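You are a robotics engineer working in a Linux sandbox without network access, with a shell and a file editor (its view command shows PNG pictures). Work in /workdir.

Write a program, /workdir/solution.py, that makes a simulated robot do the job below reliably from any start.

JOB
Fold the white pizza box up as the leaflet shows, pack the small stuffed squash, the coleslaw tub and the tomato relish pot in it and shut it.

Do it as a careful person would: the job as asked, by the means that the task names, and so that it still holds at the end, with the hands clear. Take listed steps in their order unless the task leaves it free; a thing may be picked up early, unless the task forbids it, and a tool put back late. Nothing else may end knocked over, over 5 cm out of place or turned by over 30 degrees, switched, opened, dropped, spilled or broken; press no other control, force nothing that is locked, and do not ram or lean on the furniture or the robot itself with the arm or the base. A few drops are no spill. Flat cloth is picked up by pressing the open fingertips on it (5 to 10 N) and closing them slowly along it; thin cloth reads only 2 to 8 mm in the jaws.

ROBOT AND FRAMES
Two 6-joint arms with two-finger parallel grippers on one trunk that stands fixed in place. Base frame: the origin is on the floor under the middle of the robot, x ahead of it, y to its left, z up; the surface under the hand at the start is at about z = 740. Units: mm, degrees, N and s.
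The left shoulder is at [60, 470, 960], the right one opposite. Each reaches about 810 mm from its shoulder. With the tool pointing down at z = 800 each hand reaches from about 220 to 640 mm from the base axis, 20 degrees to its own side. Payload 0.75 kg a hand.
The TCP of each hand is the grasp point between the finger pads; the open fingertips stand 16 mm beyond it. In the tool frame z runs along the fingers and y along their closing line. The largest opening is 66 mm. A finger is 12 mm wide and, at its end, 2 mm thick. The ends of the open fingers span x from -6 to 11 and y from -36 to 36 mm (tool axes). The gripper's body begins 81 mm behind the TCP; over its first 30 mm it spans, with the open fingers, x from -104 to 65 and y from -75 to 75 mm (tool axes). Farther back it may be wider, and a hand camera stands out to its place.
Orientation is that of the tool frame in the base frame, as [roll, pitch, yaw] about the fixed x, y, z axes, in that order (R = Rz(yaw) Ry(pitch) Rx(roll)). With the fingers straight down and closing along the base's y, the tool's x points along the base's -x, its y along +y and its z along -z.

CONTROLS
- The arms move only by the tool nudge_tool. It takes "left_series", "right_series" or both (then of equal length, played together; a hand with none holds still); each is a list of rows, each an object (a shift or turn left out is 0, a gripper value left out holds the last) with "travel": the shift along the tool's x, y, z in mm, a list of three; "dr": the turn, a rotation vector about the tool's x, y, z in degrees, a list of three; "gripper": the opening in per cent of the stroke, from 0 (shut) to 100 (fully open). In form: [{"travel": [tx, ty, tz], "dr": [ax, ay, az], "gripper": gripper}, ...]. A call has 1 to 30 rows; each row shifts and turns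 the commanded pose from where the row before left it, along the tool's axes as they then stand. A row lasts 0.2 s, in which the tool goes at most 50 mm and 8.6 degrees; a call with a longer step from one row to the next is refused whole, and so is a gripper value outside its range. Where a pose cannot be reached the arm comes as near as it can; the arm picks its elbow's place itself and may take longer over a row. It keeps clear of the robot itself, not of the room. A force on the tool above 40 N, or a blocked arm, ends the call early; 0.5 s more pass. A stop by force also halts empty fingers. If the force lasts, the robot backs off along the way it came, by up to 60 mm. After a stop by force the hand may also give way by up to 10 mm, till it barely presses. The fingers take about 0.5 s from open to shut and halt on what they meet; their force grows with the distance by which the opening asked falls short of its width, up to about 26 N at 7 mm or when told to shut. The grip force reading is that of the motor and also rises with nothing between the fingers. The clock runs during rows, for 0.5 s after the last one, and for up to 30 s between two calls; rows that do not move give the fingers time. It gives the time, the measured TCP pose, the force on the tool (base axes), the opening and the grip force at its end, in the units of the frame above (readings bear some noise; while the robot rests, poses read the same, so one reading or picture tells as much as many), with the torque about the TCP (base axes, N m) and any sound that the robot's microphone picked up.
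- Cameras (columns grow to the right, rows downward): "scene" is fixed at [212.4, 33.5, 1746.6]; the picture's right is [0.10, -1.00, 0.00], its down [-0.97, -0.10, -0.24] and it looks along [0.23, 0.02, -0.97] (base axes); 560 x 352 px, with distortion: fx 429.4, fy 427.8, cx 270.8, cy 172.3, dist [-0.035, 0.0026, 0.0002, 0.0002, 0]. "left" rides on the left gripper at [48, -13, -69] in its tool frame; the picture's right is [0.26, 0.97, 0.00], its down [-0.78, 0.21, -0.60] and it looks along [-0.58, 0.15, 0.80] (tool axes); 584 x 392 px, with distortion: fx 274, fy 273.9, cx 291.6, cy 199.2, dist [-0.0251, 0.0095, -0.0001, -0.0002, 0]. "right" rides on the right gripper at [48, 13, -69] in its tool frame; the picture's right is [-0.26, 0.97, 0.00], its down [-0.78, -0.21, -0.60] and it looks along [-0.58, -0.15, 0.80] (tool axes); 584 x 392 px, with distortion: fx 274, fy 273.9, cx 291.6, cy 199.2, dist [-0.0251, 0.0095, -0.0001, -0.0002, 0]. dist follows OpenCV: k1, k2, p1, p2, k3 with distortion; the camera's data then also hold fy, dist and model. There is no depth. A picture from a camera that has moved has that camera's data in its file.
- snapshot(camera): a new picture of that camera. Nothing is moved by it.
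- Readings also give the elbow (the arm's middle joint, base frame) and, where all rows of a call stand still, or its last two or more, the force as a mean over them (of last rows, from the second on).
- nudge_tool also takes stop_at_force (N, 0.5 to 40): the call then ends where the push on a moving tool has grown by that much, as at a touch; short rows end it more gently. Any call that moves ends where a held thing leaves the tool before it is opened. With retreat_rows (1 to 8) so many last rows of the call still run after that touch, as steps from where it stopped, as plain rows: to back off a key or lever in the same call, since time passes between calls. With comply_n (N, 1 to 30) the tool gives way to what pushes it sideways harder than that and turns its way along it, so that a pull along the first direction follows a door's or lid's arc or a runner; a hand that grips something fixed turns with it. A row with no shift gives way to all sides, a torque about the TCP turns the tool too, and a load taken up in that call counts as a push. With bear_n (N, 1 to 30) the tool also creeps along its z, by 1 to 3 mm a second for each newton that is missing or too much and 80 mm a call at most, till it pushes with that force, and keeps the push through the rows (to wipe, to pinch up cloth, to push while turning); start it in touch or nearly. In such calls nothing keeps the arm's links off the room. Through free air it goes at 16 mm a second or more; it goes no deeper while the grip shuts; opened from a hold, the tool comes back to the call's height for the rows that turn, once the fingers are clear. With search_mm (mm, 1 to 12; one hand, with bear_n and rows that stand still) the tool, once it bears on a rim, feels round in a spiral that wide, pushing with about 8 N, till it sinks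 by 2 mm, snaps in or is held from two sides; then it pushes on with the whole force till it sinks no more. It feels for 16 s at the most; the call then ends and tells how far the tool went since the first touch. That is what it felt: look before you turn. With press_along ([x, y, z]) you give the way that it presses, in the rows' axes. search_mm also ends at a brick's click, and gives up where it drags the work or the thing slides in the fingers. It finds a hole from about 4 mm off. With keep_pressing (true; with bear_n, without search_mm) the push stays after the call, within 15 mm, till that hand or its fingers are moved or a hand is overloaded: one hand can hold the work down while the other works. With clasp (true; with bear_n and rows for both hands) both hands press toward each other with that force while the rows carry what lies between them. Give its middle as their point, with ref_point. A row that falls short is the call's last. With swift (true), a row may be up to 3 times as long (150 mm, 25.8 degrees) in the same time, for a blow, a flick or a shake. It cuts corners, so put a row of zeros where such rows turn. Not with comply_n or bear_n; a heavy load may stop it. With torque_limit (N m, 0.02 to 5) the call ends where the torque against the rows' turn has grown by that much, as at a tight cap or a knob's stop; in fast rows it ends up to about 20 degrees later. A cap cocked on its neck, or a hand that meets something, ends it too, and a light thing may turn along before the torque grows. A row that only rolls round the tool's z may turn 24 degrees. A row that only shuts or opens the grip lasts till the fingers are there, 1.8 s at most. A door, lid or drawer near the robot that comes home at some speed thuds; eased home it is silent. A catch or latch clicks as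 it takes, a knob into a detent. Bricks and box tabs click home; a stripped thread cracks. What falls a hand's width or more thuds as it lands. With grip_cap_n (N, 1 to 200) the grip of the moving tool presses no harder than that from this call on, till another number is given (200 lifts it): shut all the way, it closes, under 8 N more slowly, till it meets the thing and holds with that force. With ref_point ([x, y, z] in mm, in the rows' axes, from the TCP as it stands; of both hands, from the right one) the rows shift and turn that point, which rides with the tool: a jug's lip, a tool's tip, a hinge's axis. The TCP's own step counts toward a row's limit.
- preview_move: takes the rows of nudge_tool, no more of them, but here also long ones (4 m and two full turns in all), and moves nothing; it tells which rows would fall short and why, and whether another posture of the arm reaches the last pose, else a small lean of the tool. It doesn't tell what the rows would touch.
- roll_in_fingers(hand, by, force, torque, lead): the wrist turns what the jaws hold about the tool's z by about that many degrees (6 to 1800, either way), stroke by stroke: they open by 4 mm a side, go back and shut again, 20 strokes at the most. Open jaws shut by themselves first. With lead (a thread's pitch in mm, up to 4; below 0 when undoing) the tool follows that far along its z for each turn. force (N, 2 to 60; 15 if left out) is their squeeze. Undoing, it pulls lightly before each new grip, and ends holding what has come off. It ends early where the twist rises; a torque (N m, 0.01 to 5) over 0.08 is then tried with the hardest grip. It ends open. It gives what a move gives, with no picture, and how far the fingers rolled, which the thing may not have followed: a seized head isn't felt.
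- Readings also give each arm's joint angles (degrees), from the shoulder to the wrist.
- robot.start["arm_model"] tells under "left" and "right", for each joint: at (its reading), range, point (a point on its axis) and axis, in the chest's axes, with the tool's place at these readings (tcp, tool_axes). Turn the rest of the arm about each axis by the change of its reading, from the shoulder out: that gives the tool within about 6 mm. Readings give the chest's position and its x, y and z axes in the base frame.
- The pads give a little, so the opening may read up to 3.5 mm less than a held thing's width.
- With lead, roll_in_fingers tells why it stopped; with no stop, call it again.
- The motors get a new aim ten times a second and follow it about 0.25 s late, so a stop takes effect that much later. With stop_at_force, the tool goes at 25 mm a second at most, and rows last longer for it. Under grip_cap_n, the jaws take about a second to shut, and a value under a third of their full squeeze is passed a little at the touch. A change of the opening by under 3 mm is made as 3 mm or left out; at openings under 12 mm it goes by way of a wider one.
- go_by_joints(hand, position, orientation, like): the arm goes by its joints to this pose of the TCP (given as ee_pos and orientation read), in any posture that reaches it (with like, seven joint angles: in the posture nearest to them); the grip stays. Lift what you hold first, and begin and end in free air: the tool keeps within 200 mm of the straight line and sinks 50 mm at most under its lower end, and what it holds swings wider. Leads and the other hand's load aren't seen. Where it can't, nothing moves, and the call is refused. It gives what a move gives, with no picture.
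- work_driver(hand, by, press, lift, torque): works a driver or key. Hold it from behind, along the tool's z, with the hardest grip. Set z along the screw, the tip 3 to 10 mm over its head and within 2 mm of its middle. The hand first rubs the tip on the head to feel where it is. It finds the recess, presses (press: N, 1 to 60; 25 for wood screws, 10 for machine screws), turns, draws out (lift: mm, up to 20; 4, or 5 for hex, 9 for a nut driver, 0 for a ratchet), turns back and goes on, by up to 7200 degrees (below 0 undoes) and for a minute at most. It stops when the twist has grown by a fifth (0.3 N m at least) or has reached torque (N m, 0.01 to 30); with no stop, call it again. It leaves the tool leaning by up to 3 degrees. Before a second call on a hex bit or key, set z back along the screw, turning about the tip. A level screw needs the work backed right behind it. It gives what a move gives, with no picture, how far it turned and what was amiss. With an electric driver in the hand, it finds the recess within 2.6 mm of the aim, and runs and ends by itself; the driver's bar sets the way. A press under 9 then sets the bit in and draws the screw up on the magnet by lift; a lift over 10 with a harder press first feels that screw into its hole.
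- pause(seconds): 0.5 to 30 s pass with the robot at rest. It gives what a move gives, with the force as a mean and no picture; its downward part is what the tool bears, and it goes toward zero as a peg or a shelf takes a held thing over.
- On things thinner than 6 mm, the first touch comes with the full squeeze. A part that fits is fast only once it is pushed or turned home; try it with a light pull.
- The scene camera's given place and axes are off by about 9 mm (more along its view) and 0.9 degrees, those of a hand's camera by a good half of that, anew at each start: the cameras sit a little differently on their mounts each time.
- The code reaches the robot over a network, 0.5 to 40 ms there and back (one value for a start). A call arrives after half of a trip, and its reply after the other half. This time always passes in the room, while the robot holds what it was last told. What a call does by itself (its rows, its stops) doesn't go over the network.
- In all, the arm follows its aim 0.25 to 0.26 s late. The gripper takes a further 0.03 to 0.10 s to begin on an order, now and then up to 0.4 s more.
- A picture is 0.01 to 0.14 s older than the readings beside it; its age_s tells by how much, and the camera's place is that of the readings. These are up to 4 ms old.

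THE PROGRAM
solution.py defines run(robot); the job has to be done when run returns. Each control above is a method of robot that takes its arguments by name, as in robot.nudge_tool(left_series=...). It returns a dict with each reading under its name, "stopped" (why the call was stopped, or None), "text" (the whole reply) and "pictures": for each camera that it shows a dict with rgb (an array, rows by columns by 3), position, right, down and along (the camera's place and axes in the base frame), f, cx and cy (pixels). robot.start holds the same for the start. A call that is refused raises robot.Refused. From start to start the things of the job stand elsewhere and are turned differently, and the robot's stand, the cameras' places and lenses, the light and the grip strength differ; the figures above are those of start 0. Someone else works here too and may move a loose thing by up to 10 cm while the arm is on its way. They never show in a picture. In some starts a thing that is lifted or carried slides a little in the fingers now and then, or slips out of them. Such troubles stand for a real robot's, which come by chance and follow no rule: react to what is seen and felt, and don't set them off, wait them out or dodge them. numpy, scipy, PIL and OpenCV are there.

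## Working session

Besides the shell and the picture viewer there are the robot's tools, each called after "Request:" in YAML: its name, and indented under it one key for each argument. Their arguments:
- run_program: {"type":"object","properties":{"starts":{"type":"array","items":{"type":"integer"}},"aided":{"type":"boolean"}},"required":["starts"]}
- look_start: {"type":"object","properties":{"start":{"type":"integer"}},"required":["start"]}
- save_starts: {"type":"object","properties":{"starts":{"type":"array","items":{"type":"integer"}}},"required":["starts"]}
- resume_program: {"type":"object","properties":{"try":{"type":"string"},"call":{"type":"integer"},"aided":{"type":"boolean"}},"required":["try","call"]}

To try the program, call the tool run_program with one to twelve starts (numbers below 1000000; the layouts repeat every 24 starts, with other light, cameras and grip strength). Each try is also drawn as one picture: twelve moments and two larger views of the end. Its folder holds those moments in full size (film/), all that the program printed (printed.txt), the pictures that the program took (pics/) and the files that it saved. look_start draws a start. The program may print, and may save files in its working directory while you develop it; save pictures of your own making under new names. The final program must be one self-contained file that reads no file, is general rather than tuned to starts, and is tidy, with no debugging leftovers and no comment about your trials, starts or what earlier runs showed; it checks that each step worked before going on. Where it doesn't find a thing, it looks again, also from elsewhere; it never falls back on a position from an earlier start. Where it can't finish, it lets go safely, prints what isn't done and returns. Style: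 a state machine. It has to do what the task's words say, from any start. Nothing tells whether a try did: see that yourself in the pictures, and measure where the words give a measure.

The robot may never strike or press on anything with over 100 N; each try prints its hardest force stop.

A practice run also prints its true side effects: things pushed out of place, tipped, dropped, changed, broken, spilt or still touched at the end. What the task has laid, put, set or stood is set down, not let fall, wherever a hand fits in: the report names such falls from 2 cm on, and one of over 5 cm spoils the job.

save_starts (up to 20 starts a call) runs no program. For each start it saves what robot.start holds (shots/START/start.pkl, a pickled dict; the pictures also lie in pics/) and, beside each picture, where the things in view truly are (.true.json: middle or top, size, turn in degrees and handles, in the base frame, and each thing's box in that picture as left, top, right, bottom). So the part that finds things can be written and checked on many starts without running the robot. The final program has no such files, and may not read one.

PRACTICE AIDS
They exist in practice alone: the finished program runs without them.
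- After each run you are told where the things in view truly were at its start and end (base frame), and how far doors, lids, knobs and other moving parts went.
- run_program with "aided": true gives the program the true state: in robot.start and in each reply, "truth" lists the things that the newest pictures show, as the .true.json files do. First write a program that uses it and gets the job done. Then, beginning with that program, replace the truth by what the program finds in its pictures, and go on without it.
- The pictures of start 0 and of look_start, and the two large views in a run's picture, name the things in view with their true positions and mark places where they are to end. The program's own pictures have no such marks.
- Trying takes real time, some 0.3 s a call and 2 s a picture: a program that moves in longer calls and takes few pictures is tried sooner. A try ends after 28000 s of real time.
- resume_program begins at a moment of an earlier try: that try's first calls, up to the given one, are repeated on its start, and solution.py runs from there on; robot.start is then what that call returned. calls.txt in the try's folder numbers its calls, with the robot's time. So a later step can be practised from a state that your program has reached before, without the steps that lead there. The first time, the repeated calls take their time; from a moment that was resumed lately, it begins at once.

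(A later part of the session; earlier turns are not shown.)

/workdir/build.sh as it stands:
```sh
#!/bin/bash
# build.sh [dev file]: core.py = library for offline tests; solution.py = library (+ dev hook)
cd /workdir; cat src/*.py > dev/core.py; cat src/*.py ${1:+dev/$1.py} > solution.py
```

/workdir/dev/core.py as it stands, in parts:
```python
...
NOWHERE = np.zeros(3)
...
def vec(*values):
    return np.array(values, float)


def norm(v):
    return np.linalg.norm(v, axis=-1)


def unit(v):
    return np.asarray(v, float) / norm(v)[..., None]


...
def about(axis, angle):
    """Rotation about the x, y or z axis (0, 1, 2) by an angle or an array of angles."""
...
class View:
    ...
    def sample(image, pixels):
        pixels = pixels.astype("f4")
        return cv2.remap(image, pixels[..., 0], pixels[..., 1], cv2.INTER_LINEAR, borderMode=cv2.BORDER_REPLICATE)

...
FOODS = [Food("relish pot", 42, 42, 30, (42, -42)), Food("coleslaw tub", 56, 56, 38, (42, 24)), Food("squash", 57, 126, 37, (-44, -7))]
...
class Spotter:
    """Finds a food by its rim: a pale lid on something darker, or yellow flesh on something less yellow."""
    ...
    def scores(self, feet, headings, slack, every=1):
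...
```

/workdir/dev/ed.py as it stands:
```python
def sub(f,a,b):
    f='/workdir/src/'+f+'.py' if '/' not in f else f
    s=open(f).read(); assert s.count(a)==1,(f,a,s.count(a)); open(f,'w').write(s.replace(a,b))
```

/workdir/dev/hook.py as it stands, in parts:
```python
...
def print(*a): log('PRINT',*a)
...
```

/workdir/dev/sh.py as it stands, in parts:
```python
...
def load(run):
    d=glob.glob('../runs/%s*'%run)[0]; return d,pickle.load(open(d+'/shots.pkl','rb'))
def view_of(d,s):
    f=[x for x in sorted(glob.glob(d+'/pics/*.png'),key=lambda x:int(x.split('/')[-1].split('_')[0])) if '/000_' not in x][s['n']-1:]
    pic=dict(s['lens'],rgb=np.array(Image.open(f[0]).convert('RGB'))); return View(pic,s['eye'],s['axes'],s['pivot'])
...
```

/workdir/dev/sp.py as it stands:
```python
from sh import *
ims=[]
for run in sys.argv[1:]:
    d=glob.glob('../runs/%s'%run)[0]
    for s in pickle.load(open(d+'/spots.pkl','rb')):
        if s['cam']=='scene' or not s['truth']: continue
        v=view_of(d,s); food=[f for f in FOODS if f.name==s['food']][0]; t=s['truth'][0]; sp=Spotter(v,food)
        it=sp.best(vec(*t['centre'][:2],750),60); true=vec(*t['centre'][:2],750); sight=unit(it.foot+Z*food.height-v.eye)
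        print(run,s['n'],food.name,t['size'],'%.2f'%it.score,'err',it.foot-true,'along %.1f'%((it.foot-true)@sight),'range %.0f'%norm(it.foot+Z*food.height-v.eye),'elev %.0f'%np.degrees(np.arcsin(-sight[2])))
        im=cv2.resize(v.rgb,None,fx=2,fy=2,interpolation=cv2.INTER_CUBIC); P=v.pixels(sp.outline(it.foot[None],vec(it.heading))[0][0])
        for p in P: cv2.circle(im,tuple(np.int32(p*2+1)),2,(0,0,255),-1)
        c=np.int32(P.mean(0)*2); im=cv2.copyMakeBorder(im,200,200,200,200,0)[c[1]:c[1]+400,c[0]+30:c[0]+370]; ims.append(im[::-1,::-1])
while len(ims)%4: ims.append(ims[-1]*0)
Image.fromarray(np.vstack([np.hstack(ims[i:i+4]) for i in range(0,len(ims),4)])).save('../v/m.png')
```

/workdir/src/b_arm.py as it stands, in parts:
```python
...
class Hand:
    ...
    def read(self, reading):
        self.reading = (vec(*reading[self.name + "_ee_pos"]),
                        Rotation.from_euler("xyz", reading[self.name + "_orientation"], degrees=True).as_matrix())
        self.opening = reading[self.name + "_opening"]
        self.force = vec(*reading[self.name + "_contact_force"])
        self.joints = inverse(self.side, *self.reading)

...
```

View /workdir/v/m.png

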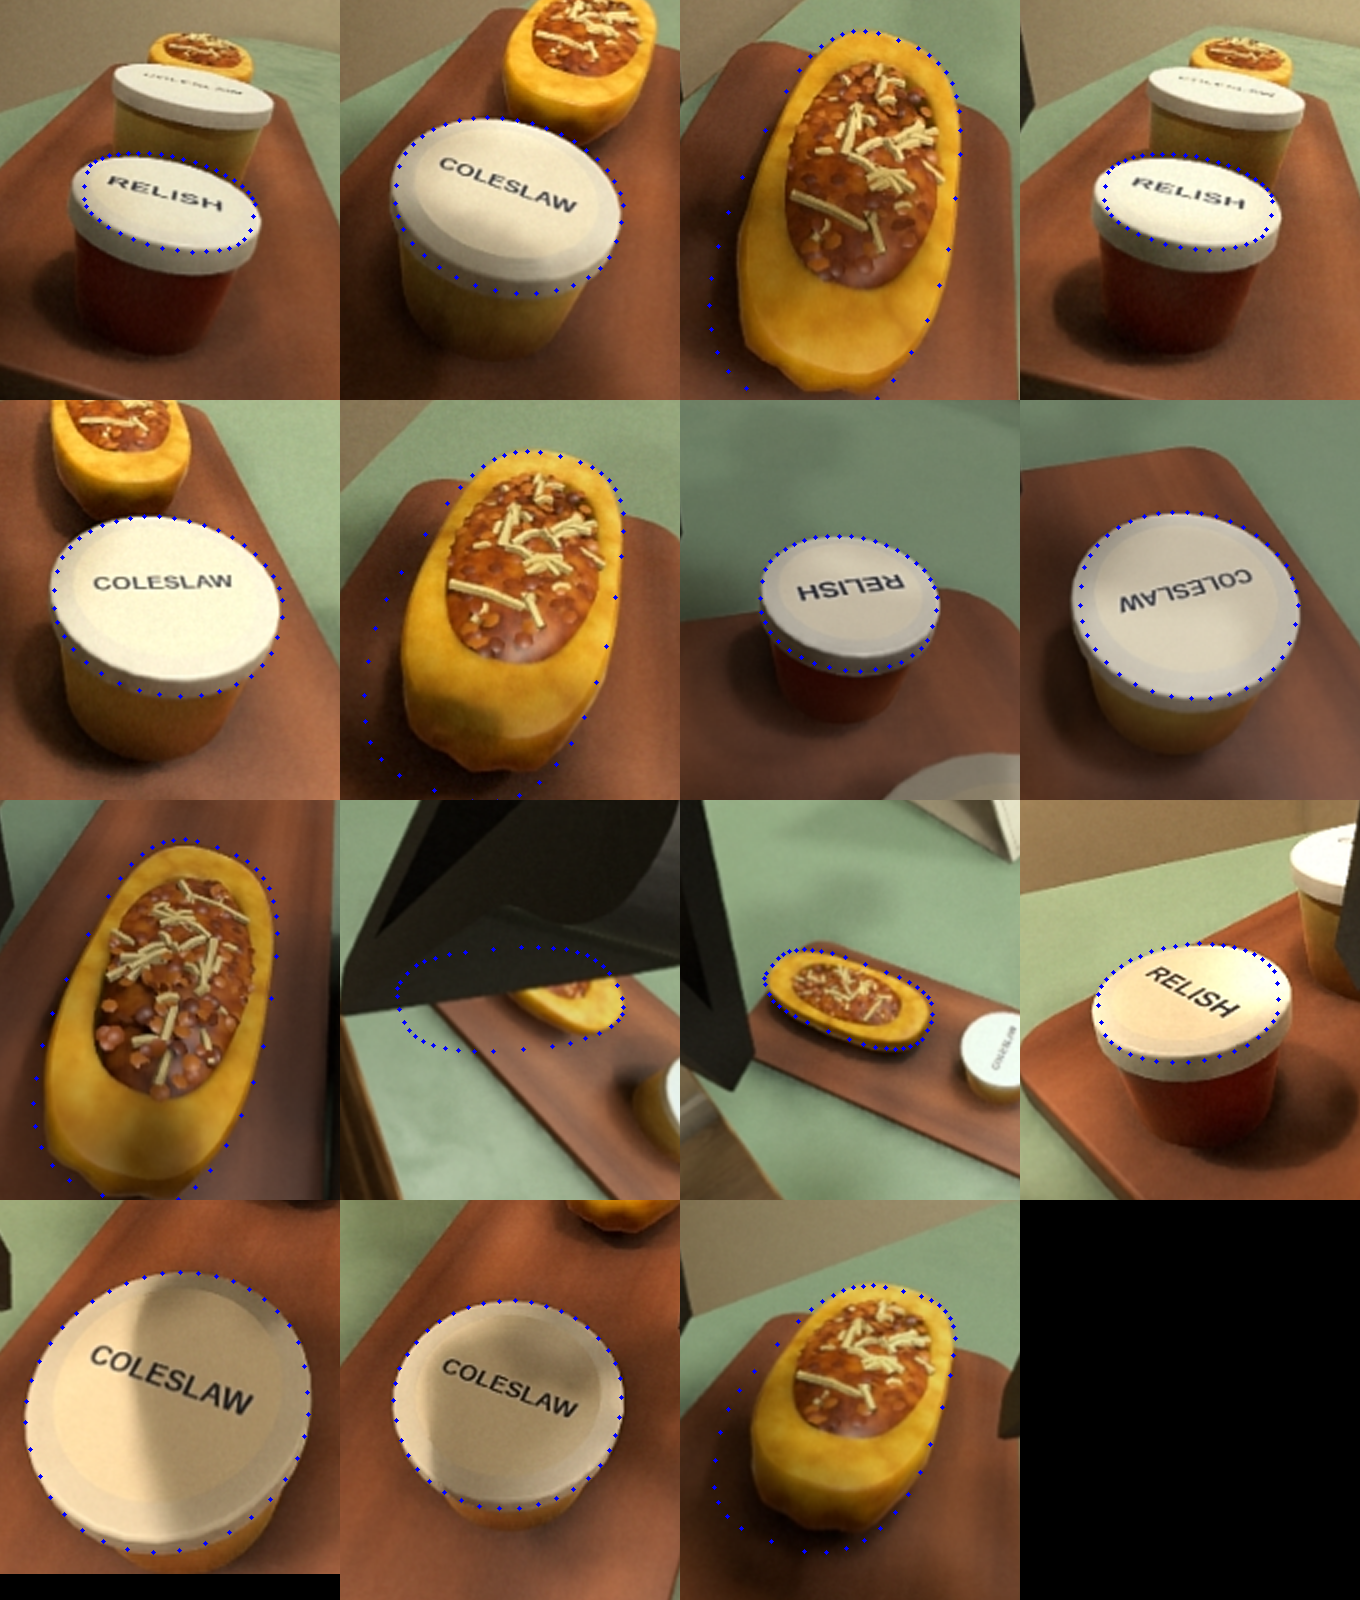

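```bash
cd /workdir/dev; cat > _f.py <<'EOF'
from ed import sub
sub('i_pack','''        """Points of the silhouette and their outward normals; on the camera's side it runs below the rim."""
        half, spins, power = vec(self.food.length, self.food.width, 2) / 2, about(2, -headings), .3 * self.food.oblong
        signs, sizes = np.sign(self.ROUND[::every]), np.abs(self.ROUND[::every])
        points, normals = (signs * sizes ** (1 - power) * half) @ spins, unit(signs * sizes ** (1 + power) / half) @ spins
        facing = np.clip(3 * (normals * unit((self.view.eye - feet) * [1, 1, 0])[:, None]).sum(-1, keepdims=True), 0, 1)
        drop = 5 + 9 * facing if self.food.oblong else 5 * facing
        return feet[:, None] + points + Z * (self.food.height - drop), normals
''','''        """Points of the silhouette and their outward normals; on the camera's side it runs below the rim."""
        half, spins, power = vec(self.food.length, self.food.width, 2) / 2, about(2, -headings), self.POWER * self.food.oblong
        signs, sizes = np.sign(self.ROUND[::every]), np.abs(self.ROUND[::every])
        points, normals = (signs * sizes ** (1 - power) * half) @ spins, unit(signs * sizes ** (1 + power) / half) @ spins
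        points = feet[:, None] + points + Z * self.food.height
        sight = self.view.eye - points
        facing = (normals * sight).sum(-1, keepdims=True) / np.maximum(sight[..., 2:], 1)
        knots, drops, shrinks = self.BELLY if self.food.oblong else self.RIM
        return points - Z * np.interp(facing, knots, drops) - normals * np.interp(facing, knots, shrinks), normals
''')
sub('i_pack','''np.zeros(40)])

    def __init__(self, view, food):''','''np.zeros(40)])
    # By how far a side faces the camera, how far below the top and inside the widest girth its silhouette runs.
    RIM = (-.1, .2), (0, 5), (0, 0)
    BELLY = (-.5, 0, 1), (5, 10, 18), (2, 0, 4)
    POWER = .3

    def __init__(self, view, food):''')
sub('i_pack','''        return ((step - .6 * (1 - filled)) * seen + .3 * (1 - seen)).mean(1)''',
'''        if not self.food.oblong:
            below = points[..., 2] < feet[:, 2:] + self.food.height - 4
            step = step - below * view.sample(self.filling, outer)
        return ((step - .6 * (1 - filled)) * seen + .3 * (1 - seen)).mean(1)''')
EOF
python3 _f.py; cd ..; ./build.sh hook; cd dev; python3 sp.py 090_start0 090_start12 090_start14 090_start22 | grep -v squash
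cat > sq.py <<'EOF'
from sh import *
from scipy.optimize import minimize
V=[]
for run in sys.argv[1:]:
    d=glob.glob('../runs/%s'%run)[0]; cal=NOWHERE
    for s in pickle.load(open(d+'/spots.pkl','rb')):
        if s['cam']=='scene' or not s['truth']: continue
        v=view_of(d,s); food=[f for f in FOODS if f.name==s['food']][0]; t=s['truth'][0]; true=vec(*t['centre'][:2],750)
        if food.name=='coleslaw tub': cal=Spotter(v,food).best(true,40).foot-true
        elif food.oblong and norm(v.eye-true)<250: V.append((Spotter(v,food),true+cal,t['yaw'])); print(run,cal)
M=np.array(list(itertools.product(*[(0,-1,1)]*4)))
def local(sp,foot0,h):
    foot=foot0.copy()
    for p,sl in ((3,3),(2,2.5),(1.5,2),(1,1.5),(1,1.5),(.5,1.5),(.5,1.5)):
        F,H=foot+p*M[:,:3]*[1,1,.5],h+p*M[:,3]; sc=sp.scores(F,H,sl)-.001*(((F-foot0)*[1,1,2])**2).sum(1); b=sc.argmax(); foot,h=F[b],H[b]
    return sc[b],foot-foot0
def setp(x): Spotter.BELLY=((-.5,0,1),x[:3],x[3:6]); Spotter.POWER=x[6]/20
def cost(x):
    setp(x); return -np.mean([local(*v)[0] for v in V])
best=min((minimize(cost,x0,method='Nelder-Mead',options=dict(maxfev=500,initial_simplex=np.vstack([x0,x0+3*np.eye(7)]))) for x0 in (vec(5,10,18,2,0,4,6),vec(7,14,24,6,0,6,3),vec(4,12,20,8,1,2,5))),key=lambda r:r.fun)
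print(best.x,best.fun); setp(best.x); print([local(*v) for v in V])
EOF
python3 sq.py 090_start0 090_start12 090_start14 090_start22
```

```text
090_start0 111 relish pot [42.0, 42.0, 30.0] 0.85 err [-3.3 -2.3  2.5] along -4.5 range 119 elev 25
090_start0 113 coleslaw tub [56.0, 56.0, 38.0] 0.79 err [-0.4 -2.6  1.3] along -1.9 range 134 elev 42
090_start12 109 relish pot [42.0, 42.0, 30.0] 0.85 err [-5.6 -1.3 -0.4] along -5.0 range 121 elev 25
090_start12 111 coleslaw tub [56.0, 56.0, 38.0] 0.77 err [-1.6 -2.6 -2.7] along 1.1 range 138 elev 42
090_start14 136 relish pot [42.0, 42.0, 30.0] 0.80 err [ 0.2 -1.7  1.3] along -0.0 range 128 elev 40
090_start14 138 coleslaw tub [56.0, 56.0, 38.0] 0.77 err [ 1.  -2.8 -0.8] along 2.2 range 139 elev 51
090_start22 141 relish pot [42.0, 42.0, 30.0] 0.84 err [-5.4  1.4  1.1] along -0.5 range 116 elev 33
090_start22 143 coleslaw tub [56.0, 56.0, 38.0] 0.89 err [-6.   3.1  1.7] along -1.4 range 116 elev 59
090_start22 144 coleslaw tub [56.0, 56.0, 38.0] 0.95 err [-6.1  3.7  1.7] along -1.9 range 133 elev 60
090_start0 [-0.4 -2.6  1.3]
090_start12 [-1.6 -2.6 -2.7]
090_start14 [ 1.  -2.8 -0.8]
090_start22 [-6.1  3.7  1.7]
[ 8.6 12.7 22.4  7.1  1.1  5.6  4.6] -0.198345042347908
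[(np.float64(0.2023485984802246), array([-1., -6.,  1.])), (np.float64(0.18581667065620422), array([ 0. , -2. ,  0.5])), (np.float64(0.24900442361831665), array([-5. , -1.5, -1. ])), (np.float64(0.15621047663688659), array([ 2., -2.,  1.]))]
```

```bash
cd /workdir/dev; python3 - <<'EOF'
from ed import sub
sub('i_pack','BELLY = (-.5, 0, 1), (5, 10, 18), (2, 0, 4)\n    POWER = .3','BELLY = (-.5, 0, 1), (8, 13, 22), (6.5, 1, 5.5)\n    POWER = .23')
s=open('sp.py').read()
s=s.replace("        if s['cam']=='scene' or not s['truth']: continue","        if s['cam']=='scene' or not s['truth'] or ONLY not in s['food']: continue").replace("ims=[]","ims=[]; import os; ONLY=os.environ.get('F','')")
s=s.replace("ims.append(im[::-1,::-1])","""ims.append(im[::-1,::-1])
        if os.environ.get('T'):
            im=cv2.resize(np.uint8(np.dstack([np.clip(sp.tone*50,0,255)]*3)),None,fx=2,fy=2)
            for p in P: cv2.circle(im,tuple(np.int32(p*2+1)),2,(0,0,255),-1)
            ims.append(cv2.copyMakeBorder(im,200,200,200,200,0)[c[1]:c[1]+400,c[0]+30:c[0]+370][::-1,::-1])""")
open('sp.py','w').write(s)
EOF
cd ..; ./build.sh hook; cd dev; F=squash T=1 python3 sp.py 090_start0 090_start12 090_start14 090_start22
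```

```text
090_start0 115 squash [56.0, 125.0, 37.0] 0.51 err [ 8.5 -2.   0. ] along 6.0 range 163 elev 43
090_start12 113 squash [56.0, 125.0, 37.0] 0.57 err [ 5.  12.5  0. ] along 6.2 range 169 elev 36
090_start14 140 squash [56.0, 125.0, 37.0] 0.52 err [-17.5  31.    0. ] along -8.2 range 148 elev 52
090_start22 139 squash [56.0, 125.0, 37.0] 0.41 err [-35.  21.   0.] along -18.9 range 373 elev 55
090_start22 140 squash [56.0, 125.0, 37.0] 0.63 err [0.  3.5 0. ] along -0.9 range 393 elev 51
090_start22 148 squash [56.0, 125.0, 37.0] 0.44 err [-53.  -7.   0.] along -35.0 range 150 elev 39
```

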